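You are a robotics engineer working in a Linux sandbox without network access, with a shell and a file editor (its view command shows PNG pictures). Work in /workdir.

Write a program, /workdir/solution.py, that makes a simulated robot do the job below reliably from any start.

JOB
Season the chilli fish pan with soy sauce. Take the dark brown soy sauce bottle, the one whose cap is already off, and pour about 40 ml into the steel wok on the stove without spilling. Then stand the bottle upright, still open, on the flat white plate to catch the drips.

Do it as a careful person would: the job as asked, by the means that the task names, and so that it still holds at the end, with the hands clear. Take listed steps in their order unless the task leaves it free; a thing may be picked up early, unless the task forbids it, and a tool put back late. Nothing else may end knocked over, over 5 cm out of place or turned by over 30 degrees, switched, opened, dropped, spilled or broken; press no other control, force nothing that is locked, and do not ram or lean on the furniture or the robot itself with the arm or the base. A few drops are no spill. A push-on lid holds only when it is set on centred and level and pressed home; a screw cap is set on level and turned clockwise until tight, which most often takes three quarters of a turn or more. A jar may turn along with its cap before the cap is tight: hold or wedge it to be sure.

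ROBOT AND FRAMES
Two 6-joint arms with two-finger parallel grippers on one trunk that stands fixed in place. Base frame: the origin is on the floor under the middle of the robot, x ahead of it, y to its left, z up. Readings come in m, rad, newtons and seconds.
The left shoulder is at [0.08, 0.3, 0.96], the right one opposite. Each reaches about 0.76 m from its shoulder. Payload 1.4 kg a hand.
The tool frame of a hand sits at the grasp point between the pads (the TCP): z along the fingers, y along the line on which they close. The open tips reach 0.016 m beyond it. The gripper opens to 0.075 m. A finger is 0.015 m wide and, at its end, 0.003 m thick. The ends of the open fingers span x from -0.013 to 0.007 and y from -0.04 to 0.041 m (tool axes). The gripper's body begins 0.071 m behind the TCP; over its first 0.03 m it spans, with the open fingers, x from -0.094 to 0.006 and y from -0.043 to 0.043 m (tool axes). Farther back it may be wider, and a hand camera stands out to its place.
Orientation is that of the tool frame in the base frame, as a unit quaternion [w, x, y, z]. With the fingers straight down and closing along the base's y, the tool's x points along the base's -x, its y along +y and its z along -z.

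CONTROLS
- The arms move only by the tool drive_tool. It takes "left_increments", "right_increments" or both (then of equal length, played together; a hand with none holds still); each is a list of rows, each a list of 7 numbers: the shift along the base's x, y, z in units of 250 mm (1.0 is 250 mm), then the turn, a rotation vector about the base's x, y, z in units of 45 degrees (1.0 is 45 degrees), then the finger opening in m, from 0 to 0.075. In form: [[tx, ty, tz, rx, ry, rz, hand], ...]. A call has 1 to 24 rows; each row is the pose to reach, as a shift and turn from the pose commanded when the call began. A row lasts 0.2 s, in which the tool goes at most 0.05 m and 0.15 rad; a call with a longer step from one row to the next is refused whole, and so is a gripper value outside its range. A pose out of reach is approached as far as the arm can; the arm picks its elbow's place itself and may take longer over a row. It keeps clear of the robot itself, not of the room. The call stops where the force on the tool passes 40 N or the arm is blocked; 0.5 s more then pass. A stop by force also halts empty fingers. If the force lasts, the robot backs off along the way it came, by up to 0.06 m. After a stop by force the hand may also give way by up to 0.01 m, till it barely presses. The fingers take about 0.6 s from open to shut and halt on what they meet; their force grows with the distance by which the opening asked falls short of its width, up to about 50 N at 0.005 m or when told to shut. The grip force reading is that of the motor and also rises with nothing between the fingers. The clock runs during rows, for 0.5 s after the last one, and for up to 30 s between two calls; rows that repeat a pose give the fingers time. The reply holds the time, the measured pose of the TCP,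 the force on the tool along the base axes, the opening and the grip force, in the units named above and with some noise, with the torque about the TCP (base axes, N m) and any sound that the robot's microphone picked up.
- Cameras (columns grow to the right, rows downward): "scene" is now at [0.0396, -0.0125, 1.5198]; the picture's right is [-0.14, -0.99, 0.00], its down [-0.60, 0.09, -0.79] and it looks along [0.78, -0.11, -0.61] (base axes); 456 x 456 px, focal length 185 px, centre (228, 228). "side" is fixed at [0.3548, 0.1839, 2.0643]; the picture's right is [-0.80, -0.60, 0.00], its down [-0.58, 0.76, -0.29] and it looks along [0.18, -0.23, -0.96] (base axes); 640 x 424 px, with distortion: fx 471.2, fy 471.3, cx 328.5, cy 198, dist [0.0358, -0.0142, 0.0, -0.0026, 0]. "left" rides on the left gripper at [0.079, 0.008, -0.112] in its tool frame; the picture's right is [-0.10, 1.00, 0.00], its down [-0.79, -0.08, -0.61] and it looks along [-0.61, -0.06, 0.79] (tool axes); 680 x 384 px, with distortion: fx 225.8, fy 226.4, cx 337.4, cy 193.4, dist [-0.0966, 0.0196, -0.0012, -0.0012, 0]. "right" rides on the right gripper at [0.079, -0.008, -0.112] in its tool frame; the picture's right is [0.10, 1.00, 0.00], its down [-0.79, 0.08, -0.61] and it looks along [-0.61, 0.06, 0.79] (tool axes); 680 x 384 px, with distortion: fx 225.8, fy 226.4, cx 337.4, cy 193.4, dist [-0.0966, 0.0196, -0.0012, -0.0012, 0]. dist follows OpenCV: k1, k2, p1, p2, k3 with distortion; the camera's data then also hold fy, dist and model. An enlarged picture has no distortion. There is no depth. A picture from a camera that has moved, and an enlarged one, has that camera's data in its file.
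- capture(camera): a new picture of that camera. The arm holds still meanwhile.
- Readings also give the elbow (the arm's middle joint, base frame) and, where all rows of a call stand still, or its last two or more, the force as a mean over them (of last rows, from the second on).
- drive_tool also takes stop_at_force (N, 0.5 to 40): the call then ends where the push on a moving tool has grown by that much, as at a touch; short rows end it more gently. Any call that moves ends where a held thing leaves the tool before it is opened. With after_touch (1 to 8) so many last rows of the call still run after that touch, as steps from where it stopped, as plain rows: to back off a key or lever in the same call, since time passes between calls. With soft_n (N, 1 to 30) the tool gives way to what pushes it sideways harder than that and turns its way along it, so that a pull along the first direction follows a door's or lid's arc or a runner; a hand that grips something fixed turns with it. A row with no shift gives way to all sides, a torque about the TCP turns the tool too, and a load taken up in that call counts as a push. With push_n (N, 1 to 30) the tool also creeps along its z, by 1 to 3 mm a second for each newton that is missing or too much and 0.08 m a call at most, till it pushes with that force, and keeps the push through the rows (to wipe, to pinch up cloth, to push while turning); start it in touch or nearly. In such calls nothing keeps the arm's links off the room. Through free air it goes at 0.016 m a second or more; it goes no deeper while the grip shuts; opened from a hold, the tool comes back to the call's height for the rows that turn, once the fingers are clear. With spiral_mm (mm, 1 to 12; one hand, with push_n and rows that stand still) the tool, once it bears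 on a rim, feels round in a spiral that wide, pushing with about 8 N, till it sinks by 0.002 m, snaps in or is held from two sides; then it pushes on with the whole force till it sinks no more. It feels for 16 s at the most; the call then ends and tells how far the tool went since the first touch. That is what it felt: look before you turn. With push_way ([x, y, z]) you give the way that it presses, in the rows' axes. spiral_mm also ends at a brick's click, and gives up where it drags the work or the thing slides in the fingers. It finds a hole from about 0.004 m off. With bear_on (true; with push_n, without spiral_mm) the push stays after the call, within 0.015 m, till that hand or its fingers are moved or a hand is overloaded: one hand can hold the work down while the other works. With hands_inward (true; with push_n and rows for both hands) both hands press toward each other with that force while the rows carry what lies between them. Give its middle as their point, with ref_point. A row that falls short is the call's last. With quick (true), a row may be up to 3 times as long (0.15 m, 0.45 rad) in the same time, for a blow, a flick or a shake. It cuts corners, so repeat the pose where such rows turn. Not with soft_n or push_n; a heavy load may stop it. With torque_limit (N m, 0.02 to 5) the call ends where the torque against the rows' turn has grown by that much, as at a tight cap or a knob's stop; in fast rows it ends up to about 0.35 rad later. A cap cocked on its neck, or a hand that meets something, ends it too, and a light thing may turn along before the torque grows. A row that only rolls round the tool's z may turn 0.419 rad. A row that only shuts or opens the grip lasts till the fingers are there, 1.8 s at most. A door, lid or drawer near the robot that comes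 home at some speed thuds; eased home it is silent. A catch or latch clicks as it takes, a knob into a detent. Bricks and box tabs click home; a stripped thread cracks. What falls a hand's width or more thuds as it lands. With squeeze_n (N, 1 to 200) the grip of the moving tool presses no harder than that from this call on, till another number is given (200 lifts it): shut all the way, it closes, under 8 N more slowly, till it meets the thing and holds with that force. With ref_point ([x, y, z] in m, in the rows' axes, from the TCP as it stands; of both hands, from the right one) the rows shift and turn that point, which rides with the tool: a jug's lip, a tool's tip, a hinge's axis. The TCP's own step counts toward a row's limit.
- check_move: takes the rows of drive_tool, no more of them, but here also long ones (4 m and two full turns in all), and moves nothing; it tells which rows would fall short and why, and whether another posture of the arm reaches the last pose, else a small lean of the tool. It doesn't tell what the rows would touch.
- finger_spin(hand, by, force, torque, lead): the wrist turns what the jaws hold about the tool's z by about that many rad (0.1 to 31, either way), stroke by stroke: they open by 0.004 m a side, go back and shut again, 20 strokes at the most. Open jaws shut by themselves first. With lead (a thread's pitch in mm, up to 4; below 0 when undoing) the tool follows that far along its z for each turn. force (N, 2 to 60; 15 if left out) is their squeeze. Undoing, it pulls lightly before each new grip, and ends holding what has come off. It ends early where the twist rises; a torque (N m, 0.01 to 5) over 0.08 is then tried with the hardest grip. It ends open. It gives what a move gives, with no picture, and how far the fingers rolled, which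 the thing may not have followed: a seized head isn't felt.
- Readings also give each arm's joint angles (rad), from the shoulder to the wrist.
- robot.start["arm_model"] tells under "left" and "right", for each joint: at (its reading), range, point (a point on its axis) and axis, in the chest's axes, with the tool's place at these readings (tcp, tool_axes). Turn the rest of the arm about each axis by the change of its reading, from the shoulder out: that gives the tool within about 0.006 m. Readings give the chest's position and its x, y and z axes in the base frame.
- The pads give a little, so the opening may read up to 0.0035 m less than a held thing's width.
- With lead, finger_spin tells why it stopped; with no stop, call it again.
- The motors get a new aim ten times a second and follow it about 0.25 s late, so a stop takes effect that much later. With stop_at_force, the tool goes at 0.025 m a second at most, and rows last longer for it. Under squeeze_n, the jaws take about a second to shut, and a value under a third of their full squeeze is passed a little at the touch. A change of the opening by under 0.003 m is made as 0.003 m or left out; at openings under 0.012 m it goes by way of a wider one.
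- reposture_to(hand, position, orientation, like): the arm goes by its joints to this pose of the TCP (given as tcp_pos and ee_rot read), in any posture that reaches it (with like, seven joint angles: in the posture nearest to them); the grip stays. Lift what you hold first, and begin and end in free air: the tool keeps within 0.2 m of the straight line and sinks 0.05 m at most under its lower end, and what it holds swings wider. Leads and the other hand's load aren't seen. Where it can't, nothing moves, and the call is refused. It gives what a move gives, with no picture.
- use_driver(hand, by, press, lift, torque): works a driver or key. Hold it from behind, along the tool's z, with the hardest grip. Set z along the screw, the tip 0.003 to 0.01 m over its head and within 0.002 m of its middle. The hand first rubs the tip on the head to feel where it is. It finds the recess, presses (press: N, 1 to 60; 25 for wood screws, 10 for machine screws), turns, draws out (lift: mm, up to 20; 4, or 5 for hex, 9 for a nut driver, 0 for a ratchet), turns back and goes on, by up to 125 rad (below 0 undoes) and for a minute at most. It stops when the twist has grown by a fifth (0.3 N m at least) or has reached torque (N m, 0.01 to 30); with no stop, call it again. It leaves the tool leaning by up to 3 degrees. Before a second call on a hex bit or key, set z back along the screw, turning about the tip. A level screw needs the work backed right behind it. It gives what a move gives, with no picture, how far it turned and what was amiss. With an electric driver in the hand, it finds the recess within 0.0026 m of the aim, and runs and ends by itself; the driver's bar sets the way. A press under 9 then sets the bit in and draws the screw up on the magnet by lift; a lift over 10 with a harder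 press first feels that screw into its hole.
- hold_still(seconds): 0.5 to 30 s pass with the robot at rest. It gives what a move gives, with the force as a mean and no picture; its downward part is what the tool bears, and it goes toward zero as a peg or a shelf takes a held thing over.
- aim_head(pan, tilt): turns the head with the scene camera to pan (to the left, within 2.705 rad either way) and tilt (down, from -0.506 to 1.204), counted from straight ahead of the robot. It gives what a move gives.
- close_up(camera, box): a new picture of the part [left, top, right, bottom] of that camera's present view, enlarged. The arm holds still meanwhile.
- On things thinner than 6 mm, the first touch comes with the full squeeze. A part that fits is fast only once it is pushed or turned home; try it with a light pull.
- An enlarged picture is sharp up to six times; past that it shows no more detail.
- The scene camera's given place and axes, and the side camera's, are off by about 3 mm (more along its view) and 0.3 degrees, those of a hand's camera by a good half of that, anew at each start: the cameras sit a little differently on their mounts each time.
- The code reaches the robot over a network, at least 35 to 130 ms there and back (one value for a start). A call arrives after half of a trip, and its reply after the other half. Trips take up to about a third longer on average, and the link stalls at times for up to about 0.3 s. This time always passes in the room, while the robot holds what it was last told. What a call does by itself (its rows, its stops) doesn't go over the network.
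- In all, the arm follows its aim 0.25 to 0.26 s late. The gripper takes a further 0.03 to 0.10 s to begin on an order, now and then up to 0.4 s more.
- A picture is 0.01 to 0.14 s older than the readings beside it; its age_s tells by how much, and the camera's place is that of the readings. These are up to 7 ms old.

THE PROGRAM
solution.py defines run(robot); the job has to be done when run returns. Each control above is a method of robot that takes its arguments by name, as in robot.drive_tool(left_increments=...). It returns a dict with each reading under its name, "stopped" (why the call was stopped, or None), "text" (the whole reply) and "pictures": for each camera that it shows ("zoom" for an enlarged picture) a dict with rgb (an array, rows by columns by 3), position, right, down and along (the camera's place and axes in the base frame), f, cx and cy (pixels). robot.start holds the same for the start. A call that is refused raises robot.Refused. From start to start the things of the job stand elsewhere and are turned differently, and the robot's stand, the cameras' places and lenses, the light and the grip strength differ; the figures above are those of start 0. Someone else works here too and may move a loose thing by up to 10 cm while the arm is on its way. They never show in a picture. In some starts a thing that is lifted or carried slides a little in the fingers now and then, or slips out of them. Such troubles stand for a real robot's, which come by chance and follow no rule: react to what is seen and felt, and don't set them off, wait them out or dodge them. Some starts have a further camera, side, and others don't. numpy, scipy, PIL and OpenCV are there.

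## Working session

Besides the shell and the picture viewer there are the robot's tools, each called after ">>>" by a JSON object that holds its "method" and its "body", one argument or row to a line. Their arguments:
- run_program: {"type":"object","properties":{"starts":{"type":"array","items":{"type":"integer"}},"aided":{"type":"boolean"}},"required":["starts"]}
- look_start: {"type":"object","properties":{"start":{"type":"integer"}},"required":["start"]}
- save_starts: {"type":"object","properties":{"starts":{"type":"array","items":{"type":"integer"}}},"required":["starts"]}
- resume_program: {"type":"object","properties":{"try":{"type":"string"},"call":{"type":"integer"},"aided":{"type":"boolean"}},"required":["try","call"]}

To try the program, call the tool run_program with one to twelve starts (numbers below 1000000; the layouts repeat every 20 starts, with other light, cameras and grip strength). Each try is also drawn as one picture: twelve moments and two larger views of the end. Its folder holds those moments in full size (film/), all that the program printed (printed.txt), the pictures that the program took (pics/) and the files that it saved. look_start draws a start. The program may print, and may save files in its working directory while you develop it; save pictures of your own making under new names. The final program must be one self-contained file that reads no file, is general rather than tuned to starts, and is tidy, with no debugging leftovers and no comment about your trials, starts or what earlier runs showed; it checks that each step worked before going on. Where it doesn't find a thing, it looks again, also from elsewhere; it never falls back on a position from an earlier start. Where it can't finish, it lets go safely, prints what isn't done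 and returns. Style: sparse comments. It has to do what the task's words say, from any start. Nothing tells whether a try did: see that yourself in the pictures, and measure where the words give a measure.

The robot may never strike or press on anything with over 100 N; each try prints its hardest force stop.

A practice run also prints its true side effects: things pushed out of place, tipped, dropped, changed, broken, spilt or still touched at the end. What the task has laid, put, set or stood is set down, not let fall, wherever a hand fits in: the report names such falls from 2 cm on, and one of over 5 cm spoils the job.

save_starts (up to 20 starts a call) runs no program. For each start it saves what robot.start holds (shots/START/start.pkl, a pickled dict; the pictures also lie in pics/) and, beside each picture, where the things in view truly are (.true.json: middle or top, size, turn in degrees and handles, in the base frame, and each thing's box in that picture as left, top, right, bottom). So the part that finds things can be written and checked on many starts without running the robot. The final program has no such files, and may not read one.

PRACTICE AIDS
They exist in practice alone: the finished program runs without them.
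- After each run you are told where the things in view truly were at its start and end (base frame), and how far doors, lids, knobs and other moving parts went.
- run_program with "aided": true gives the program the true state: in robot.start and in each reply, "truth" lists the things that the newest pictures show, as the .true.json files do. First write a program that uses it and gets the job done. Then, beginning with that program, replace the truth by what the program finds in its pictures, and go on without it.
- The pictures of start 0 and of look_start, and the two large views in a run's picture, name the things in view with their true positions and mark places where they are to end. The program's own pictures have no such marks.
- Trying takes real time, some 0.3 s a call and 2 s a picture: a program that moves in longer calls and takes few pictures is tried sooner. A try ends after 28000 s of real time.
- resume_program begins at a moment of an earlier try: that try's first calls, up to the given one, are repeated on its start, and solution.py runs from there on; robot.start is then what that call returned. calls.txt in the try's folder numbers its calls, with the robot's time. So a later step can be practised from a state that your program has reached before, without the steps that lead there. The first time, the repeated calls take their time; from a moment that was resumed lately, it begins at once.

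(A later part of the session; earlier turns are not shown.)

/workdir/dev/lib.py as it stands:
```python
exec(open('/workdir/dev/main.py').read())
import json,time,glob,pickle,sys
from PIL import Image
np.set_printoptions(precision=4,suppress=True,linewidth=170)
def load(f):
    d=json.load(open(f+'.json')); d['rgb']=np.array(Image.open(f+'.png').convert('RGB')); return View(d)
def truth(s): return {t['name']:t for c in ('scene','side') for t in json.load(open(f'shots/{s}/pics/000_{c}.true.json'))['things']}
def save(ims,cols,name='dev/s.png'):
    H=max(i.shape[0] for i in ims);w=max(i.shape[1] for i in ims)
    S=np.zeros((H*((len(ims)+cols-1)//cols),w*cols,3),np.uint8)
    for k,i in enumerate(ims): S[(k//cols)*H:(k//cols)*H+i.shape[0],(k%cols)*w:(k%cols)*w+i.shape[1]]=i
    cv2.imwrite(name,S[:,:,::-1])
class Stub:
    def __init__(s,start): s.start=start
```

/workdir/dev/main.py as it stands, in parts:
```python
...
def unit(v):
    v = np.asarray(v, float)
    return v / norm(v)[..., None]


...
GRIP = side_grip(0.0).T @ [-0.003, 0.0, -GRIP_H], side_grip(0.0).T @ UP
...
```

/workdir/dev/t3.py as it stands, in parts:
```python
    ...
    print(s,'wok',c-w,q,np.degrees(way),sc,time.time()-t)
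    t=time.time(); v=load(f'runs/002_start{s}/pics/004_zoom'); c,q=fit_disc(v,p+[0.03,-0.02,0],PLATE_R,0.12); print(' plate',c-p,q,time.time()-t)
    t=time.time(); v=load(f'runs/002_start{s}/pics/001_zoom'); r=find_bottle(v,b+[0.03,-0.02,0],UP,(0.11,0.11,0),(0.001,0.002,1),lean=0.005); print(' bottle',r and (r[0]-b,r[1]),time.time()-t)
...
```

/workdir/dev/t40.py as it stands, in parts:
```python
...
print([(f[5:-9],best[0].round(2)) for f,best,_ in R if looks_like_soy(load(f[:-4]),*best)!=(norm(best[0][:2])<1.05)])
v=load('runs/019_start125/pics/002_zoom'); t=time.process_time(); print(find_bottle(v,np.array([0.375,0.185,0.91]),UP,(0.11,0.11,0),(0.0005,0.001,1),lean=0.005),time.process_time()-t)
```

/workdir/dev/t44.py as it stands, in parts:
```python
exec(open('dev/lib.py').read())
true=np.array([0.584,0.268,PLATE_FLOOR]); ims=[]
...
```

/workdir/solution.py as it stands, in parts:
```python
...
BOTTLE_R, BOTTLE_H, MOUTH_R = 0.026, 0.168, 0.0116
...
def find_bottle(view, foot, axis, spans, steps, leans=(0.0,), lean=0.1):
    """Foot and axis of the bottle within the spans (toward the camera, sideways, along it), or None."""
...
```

```bash
cd /workdir && sed -n 940,1070p solution.py; python - <<'E'
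exec(open('dev/lib.py').read())
d='runs/031_start153/pics/'
fs=['002_zoom','004_zoom','006_zoom','174_zoom','195_zoom','196_zoom']
ims=[]
for f in fs:
    im=cv2.resize(np.array(Image.open(d+f+'.png').convert('RGB')),(450,450),interpolation=cv2.INTER_AREA)
    cv2.putText(im,f,(4,18),0,0.6,(255,255,0),2); ims.append(im)
save(ims,3)
E
```

```text
            raise Slipped
        return moved

    def tilt(self):
        return angle_between(self.arm.placed(self.arm.held)[1], UP)

    def reach_over_wok(self):
        """Bring the lip over the wok, with the bottle not yet tilted enough to pour; gives the turn that tilts it."""
        arm = self.arm
        self.check_grip(for_pouring=True)
        for _ in range(3):
            q, roll = plan_pour(arm, self.wok)
            goal = q - 0.3 * roll
            arm.follow(plan_route(arm, goal, self.wok), 0.6)
            arm.settle_at(goal)
            seen = self.eyes.wok(self.wok.centre, thorough=False)
            wok_moved = seen is not None and norm(seen - self.wok.centre) > 0.015
            if wok_moved:
                self.wok = Wok(seen, self.wok.skimmer_way)
            if self.check_grip(for_pouring=True) < 0.008 and not wok_moved:
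                break
        return roll

    def gauge(self, settle):
        """The ml in the tilted bottle, or None."""
        self.arm.wait(settle)
        self.check_grip(for_pouring=True)
        foot, axis = self.arm.held
        corners = lattice(foot + 0.014 * axis, [axis, [0, 1, 0]], (0.022, 0.034), (0.044, 0.068)).reshape(-1, 3)
        return see_sauce(self.arm.look(corners), foot, axis, self.arm.in_tool(UP, UP)[1])

    def tilt_to(self, tilt, roll):
        self.arm.turn_joints((tilt - self.tilt()) * roll, 0.4)

    def gauge_below_brim(self, ml, margins, roll):
        """The ml in the bottle, taken at several tilts that let nothing out; the guess given counts as one reading."""
        readings = [ml]
        for margin in np.radians(margins):
            self.tilt_to(brim_tilt(np.median(readings)) - margin, roll)
            if (reading := self.gauge(1.2)) is not None:
                readings.append(reading)
        return np.median(readings)

    def pour(self):
        roll = self.reach_over_wok()
        carrying_tilt = self.tilt()
        try:
            self.dose(roll)
        finally:
            if self.arm.held:
                self.tilt_to(carrying_tilt, roll)
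                self.arm.wait(2.0)

    def dose(self, roll):
        before, ml = None, self.gauge(0.8)
        while self.tilt() < np.radians(79) and (None in (before, ml) or abs(ml - before) > 10):
            self.tilt_to(self.tilt() + np.radians(2.5), roll)
            before, ml = ml, self.gauge(0.8)
        if ml is None:
            raise Failed("I can't see the sauce's level")
        ml = self.gauge_below_brim(ml, (5, 4, 3, 2), roll)
        self.full = self.full or ml
        self.poured = self.full - ml
        for _ in range(3):
            if self.poured >= ENOUGH_ML + 0.5 or ml < 5:
                break
            try:
                ml = self.trickle(ml, roll)
            finally:
                self.arm.turn_joints(-0.06 * roll, 0.4)
            ml = self.gauge_below_brim(ml, (3, 4, 5, 4), roll)
            self.poured = self.full - ml
        print(f"Poured {self.poured:.0f} of {self.full:.0f} ml.")
        if self.poured < ENOUGH_ML:
            raise Failed("too little sauce came out")

    def trickle(self, ml, roll):
        """Tilt on in small steps, watching the level, till the dose has run out; gives the ml left."""
        limit, flow, lags = brim_tilt(self.full - DOSE_ML) + np.radians(3), 0.0, [np.radians(1.5)]
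        self.tilt_to(brim_tilt(ml), roll)
        for _ in range(50):
            left = DOSE_ML - self.poured
            if left < 1.0 + flow / 2:
                break
            step = flow < np.clip(left / 5, 1.0, 4.0) and self.tilt() < limit
            if step:
                self.arm.turn_joints(np.radians(np.clip(left / 20, 0.3, 0.8)) * roll, 0.1)
            reading = self.gauge(0.8 if step else 0.6)
            if reading is not None and -10 < ml - reading < 20:
                lags.append(self.tilt() - brim_tilt(reading))
            else:
                reading = min(ml, brim_ml(self.tilt() - np.median(lags[-5:])))
            flow, ml = max(ml - reading, 0.0), reading
            self.poured = self.full - ml
        return ml

    def hover(self, foot):
        """Carry the bottle upright to above a place; gives the hand's heading there."""
        self.check_grip()
        azimuth = best_azimuth(self.arm, self.arm.held, foot, self.wok)
        q = self.arm.ik(*carry_pose(self.arm, self.arm.held, foot, azimuth))
        if q is None:
            raise OutOfReach(f"the arm doesn't reach {np.round(foot, 2)}")
        self.arm.follow(plan_route(self.arm, q, self.wok), 0.6)
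        self.check_grip()
        return azimuth

    def stand_on_plate(self):
        arm = self.arm
        for _ in range(4):
            middle = at_height(self.plate, PLATE_FLOOR)
            azimuth = self.hover(middle)
            self.plate = self.find(self.eyes.plate, self.plate, "the plate")
            if norm((self.plate - middle)[:2]) > 0.02:
                continue
            p, R = upright_pose(arm.held, middle + 0.035 * UP, azimuth)
            short = arm.in_reach(p, R)[0] - p
            if norm(short) > (FLAT_R - BOTTLE_R if self.best_arm() is arm else 0.0):
                raise OutOfReach("the plate is out of reach")
            arm.line(p + short, R, 0.5)
            if (seen := self.eyes.plate(self.plate, thorough=False)) is not None:
                self.plate = seen
            if norm((self.plate - middle)[:2]) < 0.02:
                return self.set_down(middle + short, azimuth)
            arm.line(*carry_pose(arm, arm.held, middle, azimuth), 0.5)
        raise Failed("the plate doesn't stay in its place")

    def set_down(self, spot, azimuth):
        """Lower the bottle till the hand stops following, then let go and draw back."""
        arm, stalls = self.arm, 0
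        self.check_grip()
```

View /workdir/dev/s.png

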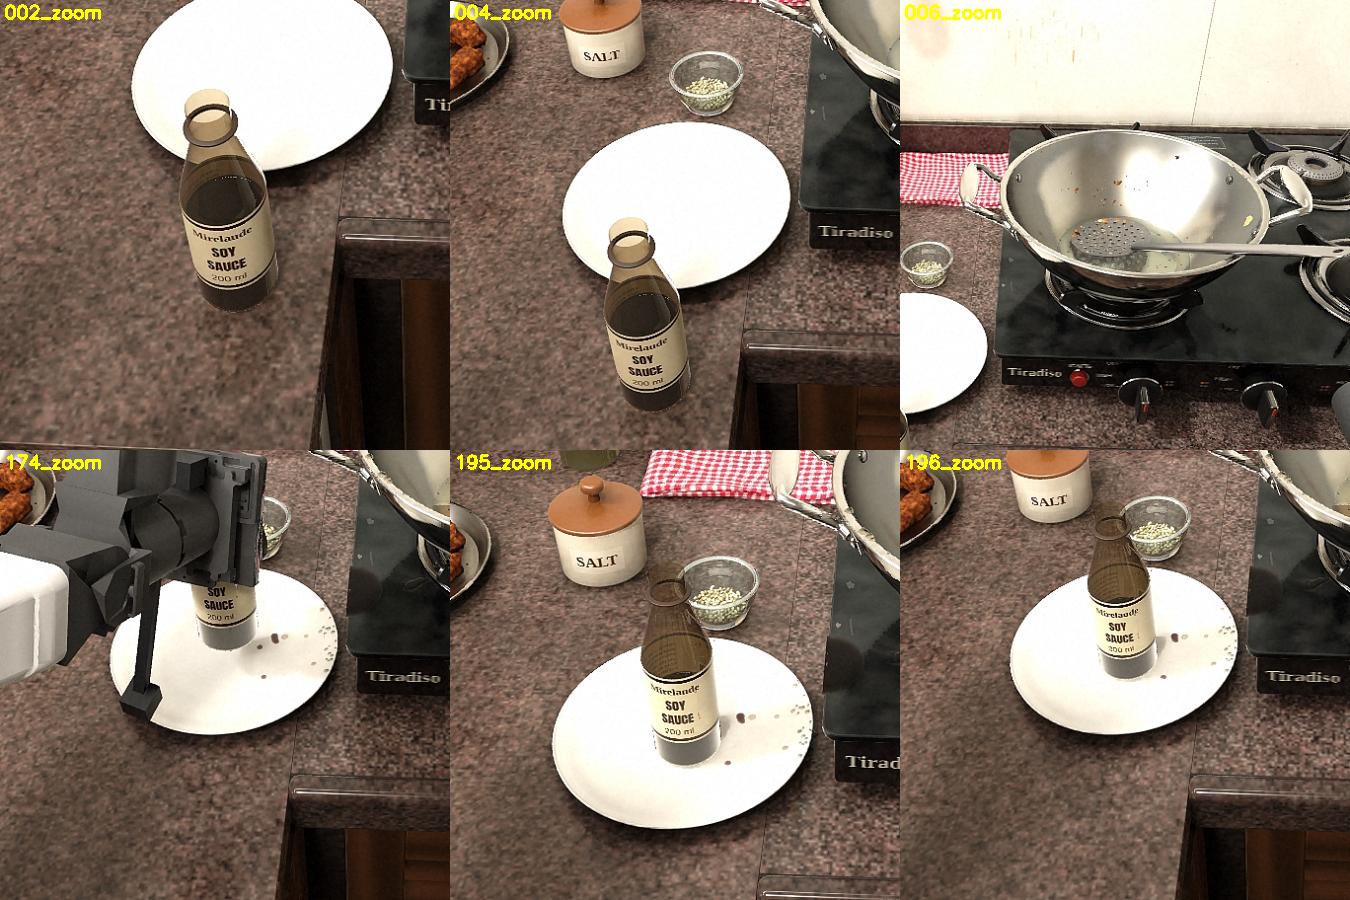

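```bash
cd /workdir && python - <<'E'
exec(open('dev/lib.py').read())
d='runs/031_start153/pics/'
fs=['042','060','069','073','079','083','088','091','096','103','111','119','128','139','143','149','163','167']
ims=[]
for f in fs:
    im=cv2.resize(np.array(Image.open(d+f+'_left.png').convert('RGB')),(453,256),interpolation=cv2.INTER_AREA)
    cv2.putText(im,f,(4,18),0,0.6,(255,0,0),2); ims.append(im)
save(ims,3)
E
ls runs/031_start153 runs/031_start153/film
```

```text
runs/031_start153:
calls.txt
film
film.png
pics
printed.txt
solution.py

runs/031_start153/film:
00_0s.png
01_1s.png
02_17s.png
03_31s.png
04_43s.png
05_54s.png
06_71s.png
07_82s.png
08_94s.png
09_104s.png
10_128s.png
11_137s.png
```

View /workdir/dev/s.png

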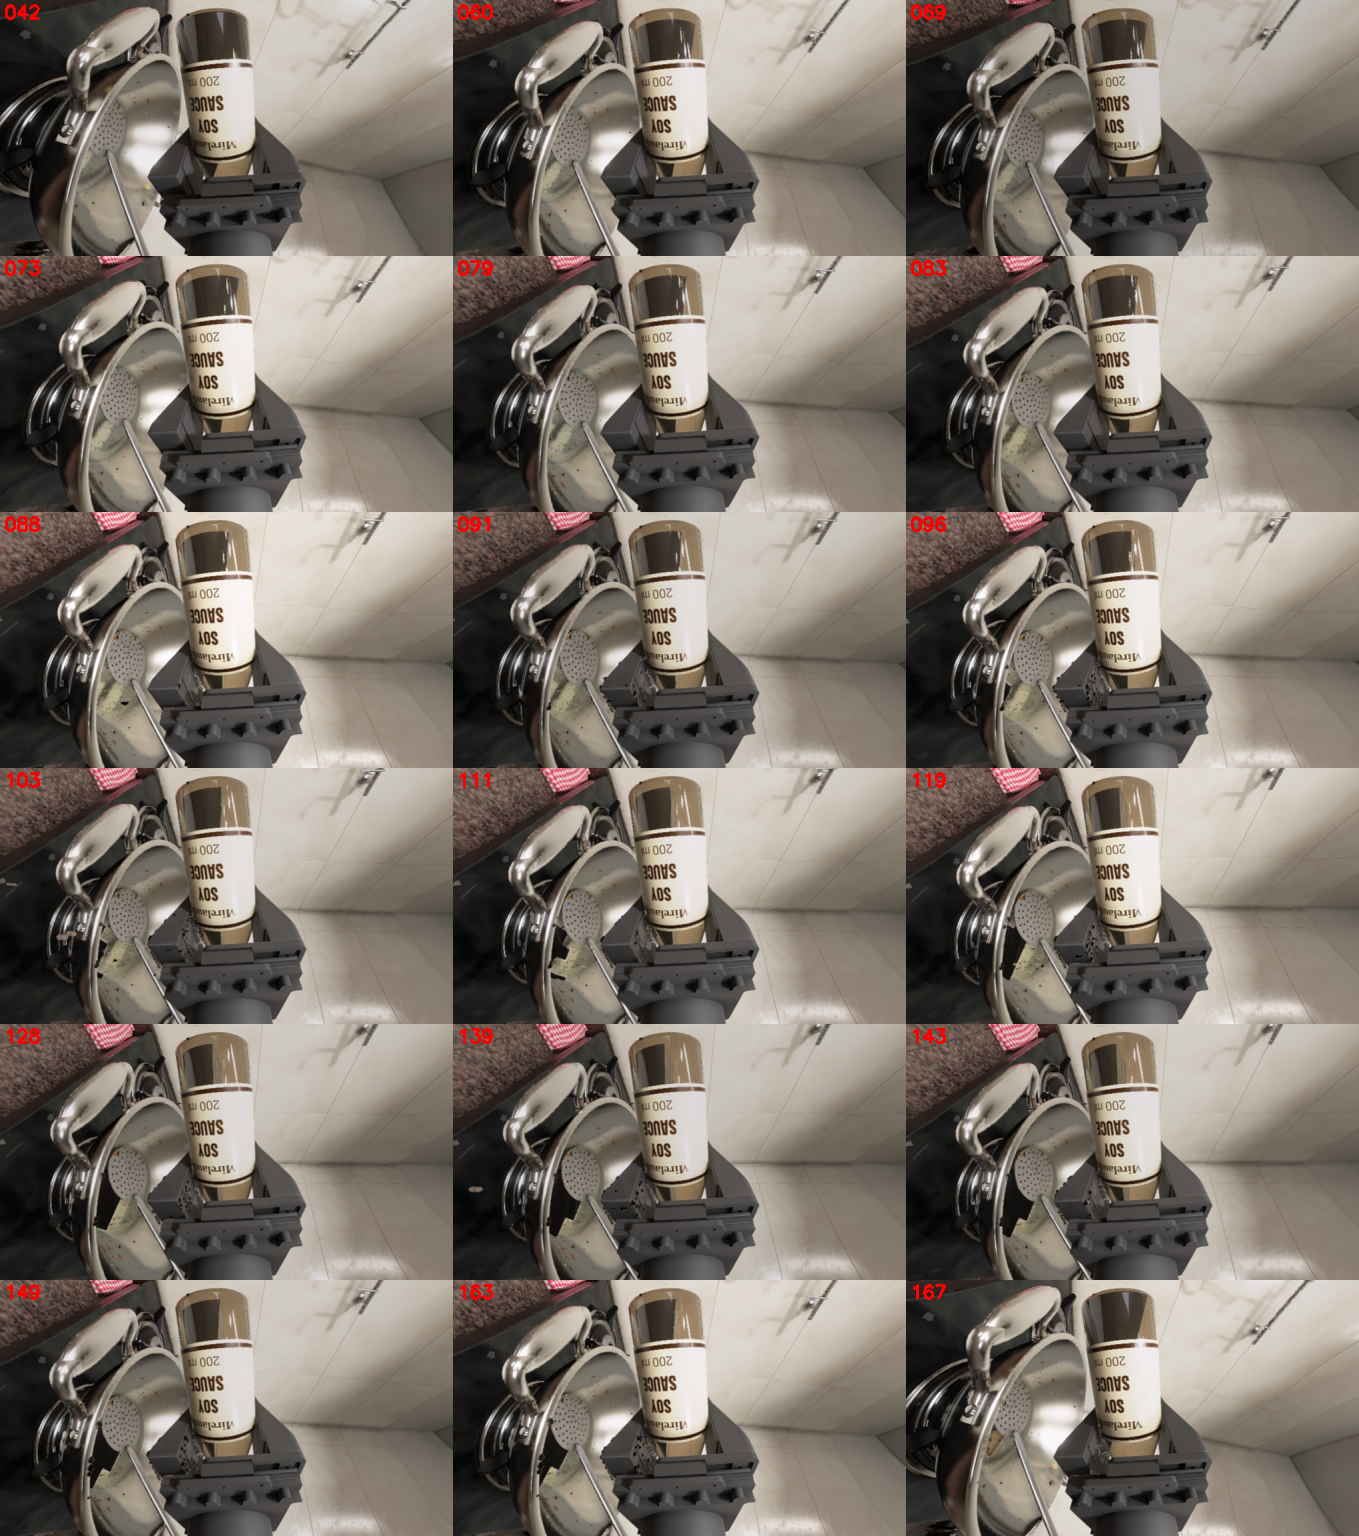

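```bash
cd /workdir && sed -n 478,500p solution.py; sed -n 700,760p solution.py; sed -n 815,840p solution.py; python - <<'E'
exec(open('dev/lib.py').read())
ims=[]
for d in sorted(glob.glob('runs/030*')+glob.glob('runs/031*')):
    calls=[l.split() for l in open(d+'/calls.txt')]
    fs=sorted(glob.glob(d+'/pics/*_left.png')+glob.glob(d+'/pics/*_right.png'))
    # pictures with a tilted hand
    best=None
    for f in fs[2:]:
        j=json.load(open(f[:-4]+'.json'))
        t=abs(j['right'][2])
        if t>0.93: best=f
    im=np.array(Image.open(best).convert('RGB'))
    im=im[60:384,60:400] if 'left' in best else im[60:384,280:620]
    im=cv2.resize(im,(270,257),interpolation=cv2.INTER_AREA)
    cv2.putText(im,d.split('start')[1]+' '+best.split('/')[-1][:5],(4,18),0,0.6,(255,0,0),2); ims.append(im)
save(ims,5)
E
```

```text
class Wok:
    def __init__(self, centre, skimmer_way):
        self.centre, self.skimmer_way = centre, skimmer_way
        self.skimmer = skimmer_points(centre, skimmer_way, [-0.03, 0.26])

    def clearance(self, balls):
        """Room between each ball and the wok with its stove, the skimmer or the counter."""
        points = balls[:, :3]
        out, above = norm(points[:, :2] - self.centre[:2]) - HANDLES_R, points[:, 2] - HANDLES_TOP
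        room = np.where((out > 0) & (above > 0), np.hypot(out, above), np.maximum(out, above))
        room = np.minimum(room, segment_distance(points, *self.skimmer) - 0.025)
        return np.minimum(room, points[:, 2] - COUNTER) - balls[:, 3]


# ---------------------------------------------------------------- arm

class Arm:
    """One arm. Its q and its poses are the true ones: the readings plus offsets learnt by sight."""

    def __init__(self, robot, side):
        self.robot, self.side = robot, side
    return arm.azimuth(foot) + max((0.0, -0.2, 0.2, -0.4, 0.4), key=worth)


def plan_pour(arm, wok):
    """Joint angles with the bottle nearly level and its lip over the wok, and the wrist's turn that tilts it on."""
    hand_side = np.sign(arm.azimuth(arm.fk(arm.q)[0]) - arm.azimuth(wok.centre))
    roll = hand_side * np.sign(arm.axes[5] @ arm.tool[:, 2]) * np.eye(6)[5]
    front = unit(UP - arm.held[1][2] * arm.held[1])
    head, across = at_height(wok.skimmer[0], WOK_RIM), unit(np.cross(UP, wok.skimmer[1] - wok.skimmer[0]))
    across *= np.sign(across @ (arm.fk(arm.q)[0] - wok.centre))

    def cost(q):
        foot, axis = arm.placed(arm.held, q)
        lip = foot + BOTTLE_H * axis
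        landing = at_height(lip + 0.01 * axis, WOK_RIM)
        off = norm(landing - wok.centre)
        to_skimmer = min((landing - head) @ across - 0.008, norm(landing - head) - 0.05)
        room = np.concatenate([wok.clearance(arm.balls(q + turn * roll)) - margin
                               for turn, margin in ((-0.3, 0.032), (0.0, 0.025), (0.12, 0.025))])
        return np.r_[200 * (axis[2] - 0.07), 25 * ((arm.fk(q)[1] @ front)[2] + 0.07), 20 * (lip[2] - 1.18),
                     8 * off, 100 * max(0, off - 0.08), 60 * max(0, 0.025 - to_skimmer),
                     9 * max(0, 0.95 - q[2]), 40 * max(0, 0.65 - q[2]), 0.4 * (q[4] - np.pi / 2),
                     150 * np.minimum(0, room), 10 * np.maximum(0, np.r_[arm.low + 0.25 - q, q - arm.high + 0.25])]

    starts = [arm.posture(wok.centre) + 1.5 * roll + [0, 0.2, -0.3, 0, yaw, 0] for yaw in (-0.4, 0.4)]
    q = min((least_squares(cost, q, max_nfev=40) for q in starts), key=lambda fit: fit.cost).x
    foot, axis = arm.placed(arm.held, q)
    if norm((foot + BOTTLE_H * axis - wok.centre)[:2]) > WOK_R - 0.027 or wok.clearance(arm.balls(q)).min() < 0.008:
        raise OutOfReach("the arm doesn't reach over the wok")
    return q, roll


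def plan_route(arm, goal, wok):
    """A curve in joint space that keeps clear of the wok and tilts the bottle no further than at its ends."""
    start, steps = arm.q, np.linspace(0, 1, 14)[1:-1, None]

    def curve(knots, t):
        return (1 - t) ** 3 * start + 3 * t * (1 - t) * ((1 - t) * knots[:6] + t * knots[6:]) + t ** 3 * goal

    def room(q):
        return wok.clearance(arm.balls(q))

    def tilt(q):
        return angle_between(arm.placed(arm.held or GRIP, q)[1], UP)

    need = np.minimum(0.045, np.minimum(room(start) + 0.08 * steps, room(goal) + 0.08 * (1 - steps)))
    most, straight = max(tilt(start), tilt(goal)), np.r_[2 * start + goal, start + 2 * goal] / 3

    def cost(knots):
        path = curve(knots, steps)
        return np.r_[knots - straight, 100 * np.maximum(0, need - [room(q) for q in path]).ravel(),
                     [10 * max(0, tilt(q) - most) for q in path],
                     10 * np.maximum(0, min(0.8, start[2], goal[2]) - path[:, 2]),
                     10 * np.maximum(0, np.r_[arm.low + 0.1 - path, path - arm.high + 0.1]).ravel()]

    knots = least_squares(cost, straight, max_nfev=15).x
    return lambda t: curve(knots, t)


# ---------------------------------------------------------------- the job

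        wok = self.find(self.eyes.wok, wok, "the wok")
        self.wok = Wok(wok, self.find(self.eyes.skimmer, wok, "the skimmer"))

    def best_arm(self, wok=None):
        """An arm that reaches all that is left to do with ease, else the best one for the next step."""
        def rank(arm):
            bottle, plate = arm.distance(self.bottle), arm.distance(self.plate)
            step = max(bottle, plate if wok is None or self.poured >= ENOUGH_ML else arm.distance(wok) - POUR_LEAD)
            return (False, arm is not self.arm, max(step, plate)) if max(step, plate) < EASY_REACH else (True, step)

        return min(self.arms, key=rank)

    def use(self, arm):
        """Raise this arm, and turn the one that worked so far out of its way."""
        if arm is not self.arm:
            if self.arm:
                self.rise()
                self.arm.turn_joints(self.arm.ik(*park_pose(self.arm, 0.0)) - self.arm.q)
            self.arm = arm
            self.park(arm)

    @staticmethod
    def park(arm):
        arm.line(*park_pose(arm, arm.azimuth(arm.fk(arm.q)[0])))

    def back_off(self):
```

View /workdir/dev/s.png

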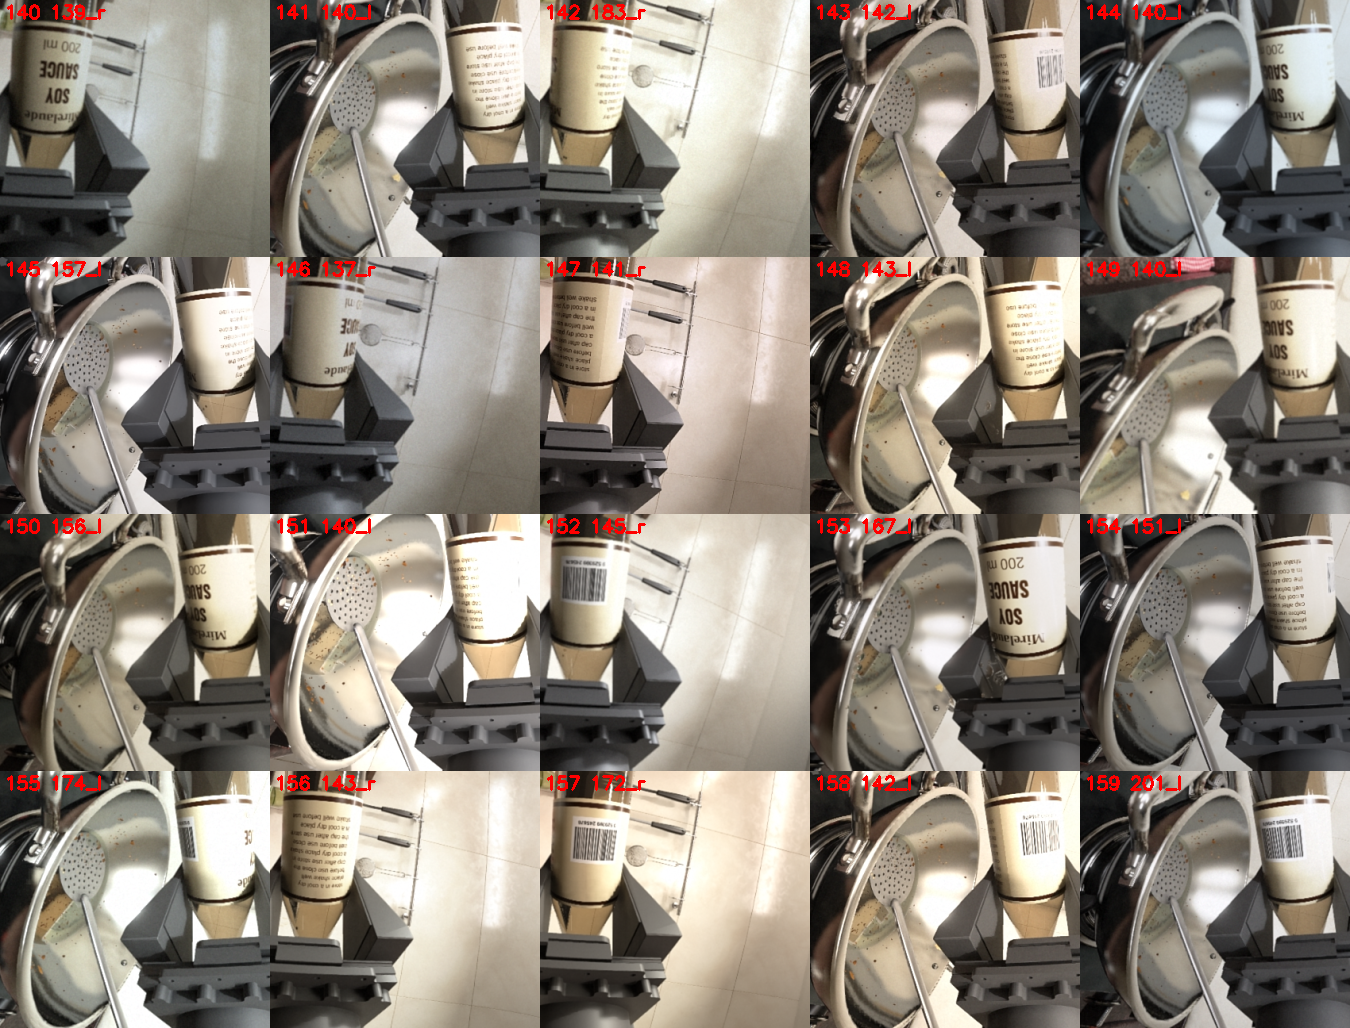

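```bash
cd /workdir && python - <<'E'
exec(open('dev/lib.py').read())
ims=[]
for d in sorted(glob.glob('runs/030*')+glob.glob('runs/031*')):
    fs=sorted(glob.glob(d+'/pics/*_left.png')+glob.glob(d+'/pics/*_right.png'))[2:]
    rows=[]
    for f in fs:
        j=json.load(open(f[:-4]+'.json'))
        A=np.column_stack([j['right'],j['down'],j['along']])
        s=-1 if 'left' in f else 1
        C=np.column_stack([[0.1*s,1,0],[-0.79,0.08*s,-0.61],[-0.61,0.06*s,0.79]])
        R=A@np.linalg.inv(C)
        ax=unit(R@GRIP[1]); rows.append((np.degrees(np.arccos(ax[2])),f,np.degrees(np.arcsin(unit(R[:,2])[2]))))
    k=int(np.argmax([r[0] for r in rows]))
    best=rows[k-4][1]
    print(d[-3:],' '.join('%.0f'%r[0] for r in rows if r[0]>60), '| z pitch %.0f'%rows[k][2])
    im=np.array(Image.open(best).convert('RGB'))
    im=im[120:384,90:370]
    im=cv2.resize(im,(270,255),interpolation=cv2.INTER_AREA)
    cv2.putText(im,d.split('start')[1]+' '+best.split('/')[-1][:5],(4,18),0,0.6,(255,0,0),2); ims.append(im)
save(ims,5)
E
```

```text
140 73 73 75 78 80 82 80 80 81 82 85 85 86 86 86 86 87 87 88 88 88 88 85 84 83 83 74 | z pitch -5
141 65 65 68 70 74 75 76 77 80 81 82 82 82 83 83 84 84 84 84 85 85 81 79 78 79 67 | z pitch -6
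142 71 71 73 80 82 83 84 86 87 88 89 90 90 90 90 91 91 91 92 92 92 92 87 86 85 85 72 | z pitch -8
143 70 70 73 80 82 83 84 87 87 88 88 89 90 90 90 90 91 91 91 91 91 91 87 86 85 85 72 | z pitch -6
144 69 69 71 79 80 81 82 85 85 85 87 87 87 87 88 88 88 88 88 88 88 85 84 83 83 70 | z pitch -9
145 73 73 75 77 80 80 82 83 84 86 87 87 88 89 89 89 89 89 90 90 90 90 90 90 90 91 87 86 85 85 74 | z pitch -5
146 71 71 74 81 82 84 85 87 88 89 90 90 91 91 91 91 91 92 92 92 88 87 86 86 73 | z pitch -5
147 69 69 71 74 78 80 80 82 84 85 85 86 86 87 87 87 87 87 87 88 84 84 83 83 71 | z pitch -4
148 67 67 69 72 76 77 78 79 82 82 82 83 83 84 84 84 85 85 85 85 85 86 82 81 80 81 68 | z pitch -6
149 65 65 67 75 76 77 78 81 81 83 83 83 83 84 84 85 85 85 85 85 85 81 80 80 80 67 | z pitch -2
150 71 71 73 76 78 80 79 79 79 81 84 84 84 85 85 86 86 86 87 87 87 87 87 87 88 84 83 82 82 72 | z pitch -8
151 68 68 71 78 80 81 82 84 85 86 86 87 87 88 88 88 88 88 88 89 85 84 83 83 70 | z pitch -5
152 77 77 80 87 89 90 91 94 94 94 94 95 95 95 95 95 96 96 96 96 96 97 94 94 92 93 79 | z pitch -5
153 67 69 69 71 73 76 76 76 76 78 80 81 82 82 83 83 84 84 84 84 85 85 85 85 85 85 85 86 81 80 79 79 70 | z pitch 0
154 70 70 73 75 78 78 79 81 82 84 85 86 86 86 87 87 88 88 88 89 89 89 89 89 85 84 83 83 72 | z pitch -7
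155 65 65 68 70 72 73 74 75 76 79 79 79 80 80 81 81 82 82 82 82 82 83 83 83 80 79 77 78 67 | z pitch -8
156 71 71 73 76 78 81 82 83 84 87 88 88 89 89 89 89 90 90 91 91 91 91 87 86 85 86 73 | z pitch -5
157 71 71 73 75 78 79 80 81 82 85 85 86 86 87 87 87 87 87 87 87 87 88 85 84 83 84 72 | z pitch -7
158 68 68 71 78 79 80 81 84 85 86 86 86 87 87 88 88 88 88 88 88 89 85 83 83 83 70 | z pitch -7
159 72 72 74 77 79 79 81 82 83 85 86 86 87 87 87 87 88 88 89 89 89 89 89 89 86 85 83 84 73 | z pitch -6
```

View /workdir/dev/s.png

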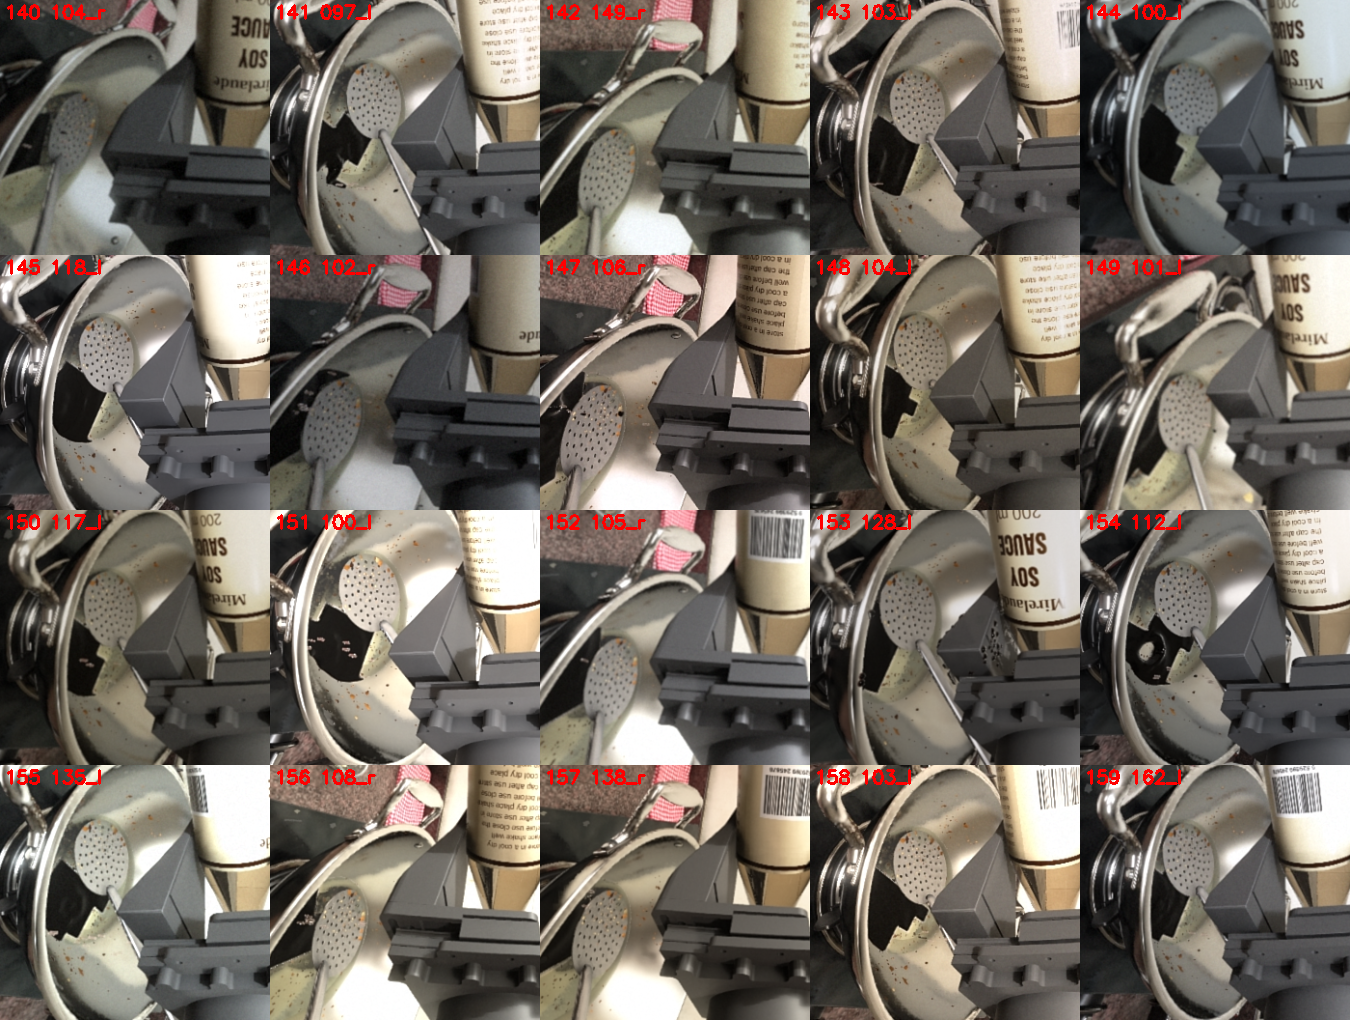

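```bash
cd /workdir && sed -n 558,625p solution.py; sed -n 858,942p solution.py; ls dev | tr '\n' ' '; cat dev/build.sh; ls src
```

```text
        """A posture that points toward p, elbow up."""
        return np.array([self.azimuth(p) * self.axes[0, 2], 0.2, 1.7, 0.0, np.pi / 2, 0.0])

    def placed(self, bottle, q=None):
        """A bottle's foot and axis from tool axes into the base frame."""
        p, R = self.fk(self.q if q is None else q)[:2]
        return p + R @ bottle[0], R @ bottle[1]

    def in_tool(self, foot, axis):
        p, R = self.fk(self.q)[:2]
        return R.T @ (foot - p), R.T @ axis

    def balls(self, q):
        p, R, points, _ = self.fk(q)
        forearm = np.c_[np.linspace(points[2], points[3], 7), np.full(7, 0.04)]
        parts = [np.c_[p + HAND[:, :3] @ R.T, HAND[:, 3]], forearm]
        if self.held:
            middles = self.held[0] + np.outer([0.012, 0.05, 0.1, 0.155], self.held[1])
            parts.append(np.c_[p + middles @ R.T, [0.028, 0.026, 0.026, 0.017]])
        return np.vstack(parts)

    def learn(self, seen, foot):
        """Fit the offsets so that the bottle seen from the hand stands upright at this foot."""
        self.sightings = self.sightings[-2:] + [(self.read, seen, foot)]

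        def misfit(x):
            parts = [x[:6] / np.radians([1.5, 0.9, 3, 6, 3, 9]), x[6:] / 0.03]
            for read, bottle, place in self.sightings:
                f, a = self.placed(bottle, read + x[:6])
                parts += [(f - self.shift + x[6:] - place) / [0.012, 0.012, 0.008], a[:2] / 0.05]
            return np.concatenate(parts)

        x = least_squares(misfit, np.r_[self.offset, self.shift], loss="cauchy", x_scale=0.01).x
        self.offset, self.shift = x[:6], x[6:]

    def look(self, around=None):
        """A picture from the hand, enlarged round some points if given; all in tool axes."""
        if around is None:
            view = View(self.robot.capture(camera=self.side)["pictures"][self.side])
        else:
            uv = np.clip(self.camera.project(around), 0, self.camera.size)
            box = [int(v) for v in (*uv.min(0), *uv.max(0))]
            view = View(self.robot.close_up(camera=self.side, box=box)["pictures"]["zoom"])
        view.pos, view.axes = self.camera.pos, self.camera.axes
        return view

    def note(self, reply):
        self.read = np.array(reply[self.side + "_joint angles"])[self.used]
        self.gap = reply[self.side + "_finger_gap"]
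        stopped = reply.get("stopped") or ""
        if self.held and (self.gap < self.least_gap or "left the tool" in stopped):
            # The gap tells how far up the shoulder or neck the fingers now are; a thinner part sits deeper in them.
            height = np.interp(self.gap, [0.023, 0.029, 0.038, 0.047, 0.048], [0.155, 0.133, 0.118, 0.103, GRIP_H])
            foot, axis = self.held[0] - [0, 0, 0.35 * max(0, self.least_gap - self.gap)], self.held[1]
            self.held = (foot - (height + foot @ axis) * axis, axis) if self.gap > 0.015 else None
            self.least_gap = self.gap - 0.004
            raise Slipped
        if stopped:
            raise Blocked(f"the arm was stopped ({stopped})")

    def take(self, bottle):
        self.held, self.least_gap = bottle, self.gap - 0.003

    def wait(self, seconds):
        self.note(self.robot.hold_still(seconds=seconds))

    def drive(self, poses, **options):
        """Drive through poses as they are to read."""
        else:
            arm.follow(plan_route(arm, arm.ik(*park_pose(arm, arm.azimuth(self.bottle))), self.wok), 0.6)

    def sight_bottle(self, expected):
        """The bottle as the hand's camera sees it, in tool axes, or None."""
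        view = self.arm.look()
        *pose, share = fit_bottle(view, *expected, 0.1)
        if share > 0.75:
            return pose
        return find_bottle(view, *expected, (0.035, 0.042, 0.045), (0.005, 0.0035, 0.0013), (-0.1, -0.033, 0.033, 0.1))

    def pick_up(self):
        arm = self.arm
        for _ in range(6):
            azimuth = best_azimuth(arm, GRIP, self.bottle, self.wok)
            if not self.come_over(azimuth):
                continue
            try:
                held = self.close_in(azimuth) and self.grasp()
            except Blocked:
                held = None
                self.rise()
            if held:
                arm.take(held)
                self.on_plate = False
                return arm.line(*carry_pose(arm, held, arm.placed(held)[0], azimuth, -UP), 0.5)
            self.back_off()
            self.bottle = self.find(self.eyes.bottle, self.bottle, "the bottle")
        raise Failed("I can't get hold of the bottle")

    def come_over(self, azimuth):
        """Bring the hand above the place from which it closes in; tells whether the bottle has stayed put."""
        p, R = upright_pose(GRIP, self.bottle, azimuth)
        before, over = self.bottle, p - STAND_OFF * R[:, 2]
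        self.arm.line(*self.arm.in_reach(at_height(over, PARK_Z), R))
        self.bottle = self.find(self.eyes.bottle, before, "the bottle")
        if norm(self.bottle - before) < 0.015:
            self.arm.line(at_height(over, OVER_Z), R)
            seen = self.eyes.bottle(self.bottle, thorough=False)
            if seen is None:
                self.rise()
                seen = self.find(self.eyes.bottle, self.bottle, "the bottle")
            self.bottle = seen
        return norm(self.bottle - before) < 0.015

    def grasp(self):
        """Shut the fingers; gives the bottle as it sits in them, or opens them again."""
        self.arm.fingers(0.0)
        if 0.045 < self.arm.gap < 0.056 and (held := self.sight_bottle(GRIP)):
            return held
        self.arm.fingers(OPEN)

    def close_in(self, azimuth):
        """Bring the open fingers round the bottle, steering by the hand's camera."""
        arm, foot = self.arm, self.bottle
        if norm((foot - self.plate)[:2]) < PLATE_R:
            self.bottle = at_height(foot, PLATE_FLOOR)
        for stand_off, tolerance in ((STAND_OFF, 0.015), (0.04, 0.008), (0.0, 0.004)):
            for _ in range(3):
                p, R = upright_pose(GRIP, foot, azimuth)
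                arm.line(p - stand_off * R[:, 2], R, 0.6)
                seen = self.sight_bottle(arm.in_tool(foot, UP))
                if seen is None or norm((arm.placed(seen)[0] - self.bottle)[:2]) > 0.03:
                    return False
                arm.learn(seen, self.bottle)
                foot = arm.placed(seen)[0]
                error = seen[0] + GRIP_H * (seen[1] - GRIP[1]) - GRIP[0] - [0, 0, stand_off]
                if norm(error * [0.6, 1, 0.6]) < tolerance:
                    break
        return norm(error * [0.6, 1, 0.6]) < 0.009

    def check_grip(self, for_pouring=False):
        """Follow the bottle if it has slid in the fingers; tells how far it went."""
        old, moved = self.arm.held, 0.0
        if new := self.sight_bottle(old):
            # The pads fix the bottle between them, so only a slide in their plane is taken over.
            foot, axis = (np.array([n[0], o[1], n[2]]) for n, o in zip(new, old))
            moved = max(norm(foot - old[0] + height * (axis - old[1])) for height in (0, BOTTLE_H))
            if moved > 0.002:
                self.arm.held = foot, unit(axis)
        foot, axis = self.arm.held
        if for_pouring and (-foot @ axis > GRIP_H + 0.018 or angle_between(axis, GRIP[1]) > 0.25):
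            raise Slipped
        return moved

build.sh cam.py coll.py common.py d1.py e1.py e2.py exp1.py exp2.py g1.py g2.py g3.py g4.py g5.py gset.py kin.py l1.py lib.py liq.py lsheet.py main.py p1.py p2.py plan.py s.png s1.png scenes0.png scenes1.png see.py sheet.py sides.png sight.pkl sol_far.py solution_v16.py solution_v18.py solution_v19.py solution_v20.py solution_v21.py solution_v22.py summ.py t1.py t10.py t11.py t12.py t13.py t14.py t15.py t2.py t20.py t21.py t22.py t23.py t24.py t25.py t26.py t27.py t28.py t29.py t3.py t30.py t31.py t32.py t33.py t34.py t35.py t36.py t37.py t38.py t39.py t4.py t40.py t41.py t42.py t43.py t44.py t45.pkl t45.py t46.py t47.pkl t47.py t48.py t5.py t7.py t8.py t9.py trace.py v1.py wrap.py x_far.py x_look.py x_moved.py x_reach.py x_spill.py x_swap.py z.png zooms.pkl cd /workdir; cat src/a_base.py src/b_see.py src/c_arm.py src/d_job.py > dev/main.py
if [ "$1" = final ]; then cp dev/main.py solution.py; else cat dev/main.py dev/wrap.py $1 > solution.py; fi
a_base.py
b_see.py
c_arm.py
d_job.py
```

```bash
cd /workdir && sed -n 500,522p solution.py; cat > dev/t49.py <<'E'
exec(open('dev/lib.py').read())
from multiprocessing import Pool
def one(d):
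    fs=sorted(glob.glob(d+'/pics/*_left.png')+glob.glob(d+'/pics/*_right.png'))[2:]
    rows=[]
    for f in fs:
        j=json.load(open(f[:-4]+'.json'))
        A=np.column_stack([j['right'],j['down'],j['along']])
        s=-1 if 'left' in f else 1
        C=Rotation.from_matrix(np.column_stack([[0.1*s,1,0],[-0.79,0.08*s,-0.61],[-0.61,0.06*s,0.79]])).as_matrix()
        R=A@C.T
        rows.append((np.degrees(np.arccos((R@GRIP[1])[2])),f,C,s,R))
    k=int(np.argmax([r[0] for r in rows]))
    _,f,C,s,R=rows[k-4]
    v=load(f[:-4]); v.pos=np.array([0.079,-0.008*s,-0.112]); v.axes=C
    p=find_bottle(v,*GRIP,(0.035,0.042,0.045),(0.005,0.0035,0.0013),(-0.1,-0.033,0.033,0.1))
    if p is None: return d[-3:]+' none'
    lip=p[0]+BOTTLE_H*p[1]
    edge=unit(np.array([-0.087,0,0.081]))
    return '%s %s grip_h %.1f pitch %.1f lip %s clear %.1f up %s'%(d[-3:],f.split('/')[-1][4],-1000*p[0]@p[1],np.degrees(np.arcsin(-p[1][2])),np.round(lip*1000,1),1000*(lip-[-0.013,0,0.016])@edge,np.round(R[2],2))
with Pool(4) as P:
    for l in P.map(one,sorted(sum([glob.glob('runs/%s*'%a) for a in sys.argv[1:]],[]))): print(l)
E
python dev/t49.py 029 030 031
```

```text
        self.robot, self.side = robot, side
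        start = robot.start
        model, chest, origin = start["arm_model"][side], np.array(start["chest axes"]).T, start["chest position"]
        self.used = np.flatnonzero(norm(np.array(model["axis"])) > 0.5)
        self.zero = np.array(model["at"])[self.used]
        self.low, self.high = np.array(model["range"])[self.used].T
        self.points = np.array(model["point"])[self.used] @ chest.T + origin
        self.axes = unit(np.array(model["axis"])[self.used] @ chest.T)
        self.tcp = chest @ model["tcp"] + origin
        self.tool = Rotation.from_matrix(chest @ np.array(model["tool_axes"]).T).as_matrix()
        self.offset, self.shift, self.sightings = np.zeros(6), np.zeros(3), []
        self.opening, self.held, self.least_gap = OPEN, None, 0.0
        self.note(start)
        (p, R), self.camera = self.fk(self.read)[:2], View(start["pictures"][side])
        self.camera.pos, self.camera.axes = R.T @ (self.camera.pos - p), R.T @ self.camera.axes

    @property
    def q(self):
        return self.read + self.offset

    def fk(self, q):
        """TCP, tool axes, and each joint's point and axis."""
        R, shift, points, axes = np.eye(3), self.shift, [], []
130 l grip_h 76.0 pitch 22.0 lip [-83.9   0.  -37.9] clear 15.1 up [-0.01  0.99 -0.14]
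131 l grip_h 71.4 pitch 22.8 lip [-87.7  -2.7 -40.6] clear 16.1 up [ 0.   1.  -0.1]
132 r grip_h 77.7 pitch 20.4 lip [-83.    4.8 -35.5] clear 16.2 up [ 0.13  0.99 -0.09]
133 l grip_h 75.7 pitch 22.7 lip [-83.2  -3.  -40.1] clear 13.2 up [-0.08  1.   -0.03]
134 l grip_h 77.5 pitch 21.9 lip [-82.    2.  -38.6] clear 13.3 up [-0.11  0.99 -0.11]
135 l grip_h 78.4 pitch 22.2 lip [-81.2   0.7 -38.2] clear 13.0 up [-0.05  0.99 -0.13]
136 r grip_h 77.4 pitch 21.0 lip [-83.    4.8 -36.3] clear 15.6 up [ 0.01  0.99 -0.11]
137 r grip_h 81.7 pitch 23.6 lip [-75.9  -0.8 -41.8] clear 6.6 up [ 0.    1.   -0.08]
138 l grip_h 79.4 pitch 22.8 lip [-78.6   1.6 -41.5] clear 8.9 up [-0.04  0.99 -0.13]
139 l grip_h 76.8 pitch 21.7 lip [-83.2   2.9 -37.5] clear 14.9 up [-0.05  1.   -0.09]
140 r grip_h 76.6 pitch 21.7 lip [-81.8   0.1 -41.8] clear 10.9 up [-0.09  0.99 -0.09]
141 l grip_h 76.6 pitch 22.9 lip [-83.   -0.6 -38.3] clear 14.2 up [-0.07  0.99 -0.11]
142 r grip_h 76.6 pitch 22.0 lip [-81.8   0.5 -41.5] clear 11.2 up [ 0.08  0.99 -0.14]
143 l grip_h 74.0 pitch 21.1 lip [-87.2   1.1 -35.2] clear 19.4 up [-0.04  0.99 -0.11]
144 l grip_h 76.0 pitch 21.2 lip [-84.8   1.6 -35.6] clear 17.4 up [-0.07  0.99 -0.15]
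145 l grip_h 72.2 pitch 22.4 lip [-87.5   0.8 -39.3] clear 16.8 up [-0.05  0.99 -0.09]
146 r grip_h 78.3 pitch 20.8 lip [-82.    2.1 -36.7] clear 14.6 up [ 0.06  0.99 -0.09]
147 r grip_h 80.4 pitch 20.3 lip [-79.6   0.3 -37.3] clear 12.4 up [-0.33  0.94 -0.07]
148 l grip_h 75.9 pitch 22.0 lip [-84.   -1.1 -38. ] clear 15.2 up [-0.06  0.99 -0.11]
149 l grip_h 75.8 pitch 22.9 lip [-83.   -1.4 -40.3] clear 12.9 up [-0.08  1.   -0.04]
150 l grip_h 72.2 pitch 21.7 lip [-88.2   2.9 -37.4] clear 18.7 up [-0.09  0.99 -0.13]
151 l grip_h 79.1 pitch 21.3 lip [-80.7  -0.5 -37.9] clear 12.8 up [-0.09  0.99 -0.08]
152 r grip_h 76.4 pitch 20.9 lip [-83.4   3.1 -38.3] clear 14.5 up [ 0.14  0.99 -0.08]
153 l grip_h 74.7 pitch 22.0 lip [-80.7  -1.2 -49.6] clear 4.8 up [-0.09  1.    0.01]
154 l grip_h 77.2 pitch 21.9 lip [-83.1   1.1 -36.7] clear 15.5 up [-0.08  0.99 -0.12]
155 l grip_h 75.8 pitch 22.7 lip [-83.6  -1.1 -38.9] clear 14.3 up [-0.18  0.98 -0.13]
156 r grip_h 78.3 pitch 20.5 lip [-81.9   2.3 -37. ] clear 14.3 up [ 0.03  0.99 -0.09]
157 r grip_h 74.8 pitch 20.7 lip [-85.9   1.3 -36.2] clear 17.8 up [-0.01  0.99 -0.12]
158 l grip_h 77.5 pitch 22.0 lip [-82.6   0.9 -37.1] clear 14.8 up [ 0.01  0.99 -0.13]
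159 l grip_h 76.1 pitch 21.4 lip [-84.6   0.5 -35.9] clear 17.0 up [ 0.02  0.99 -0.1 ]/workdir/dev/t49.py:12: RuntimeWarning: invalid value encountered in arccos
  rows.append((np.degrees(np.arccos((R@GRIP[1])[2])),f,C,s,R))
/workdir/dev/t49.py:12: RuntimeWarning: invalid value encountered in arccos
  rows.append((np.degrees(np.arccos((R@GRIP[1])[2])),f,C,s,R))
/workdir/dev/t49.py:12: RuntimeWarning: invalid value encountered in arccos
  rows.append((np.degrees(np.arccos((R@GRIP[1])[2])),f,C,s,R))
/workdir/dev/t49.py:12: RuntimeWarning: invalid value encountered in arccos
  rows.append((np.degrees(np.arccos((R@GRIP[1])[2])),f,C,s,R))
```

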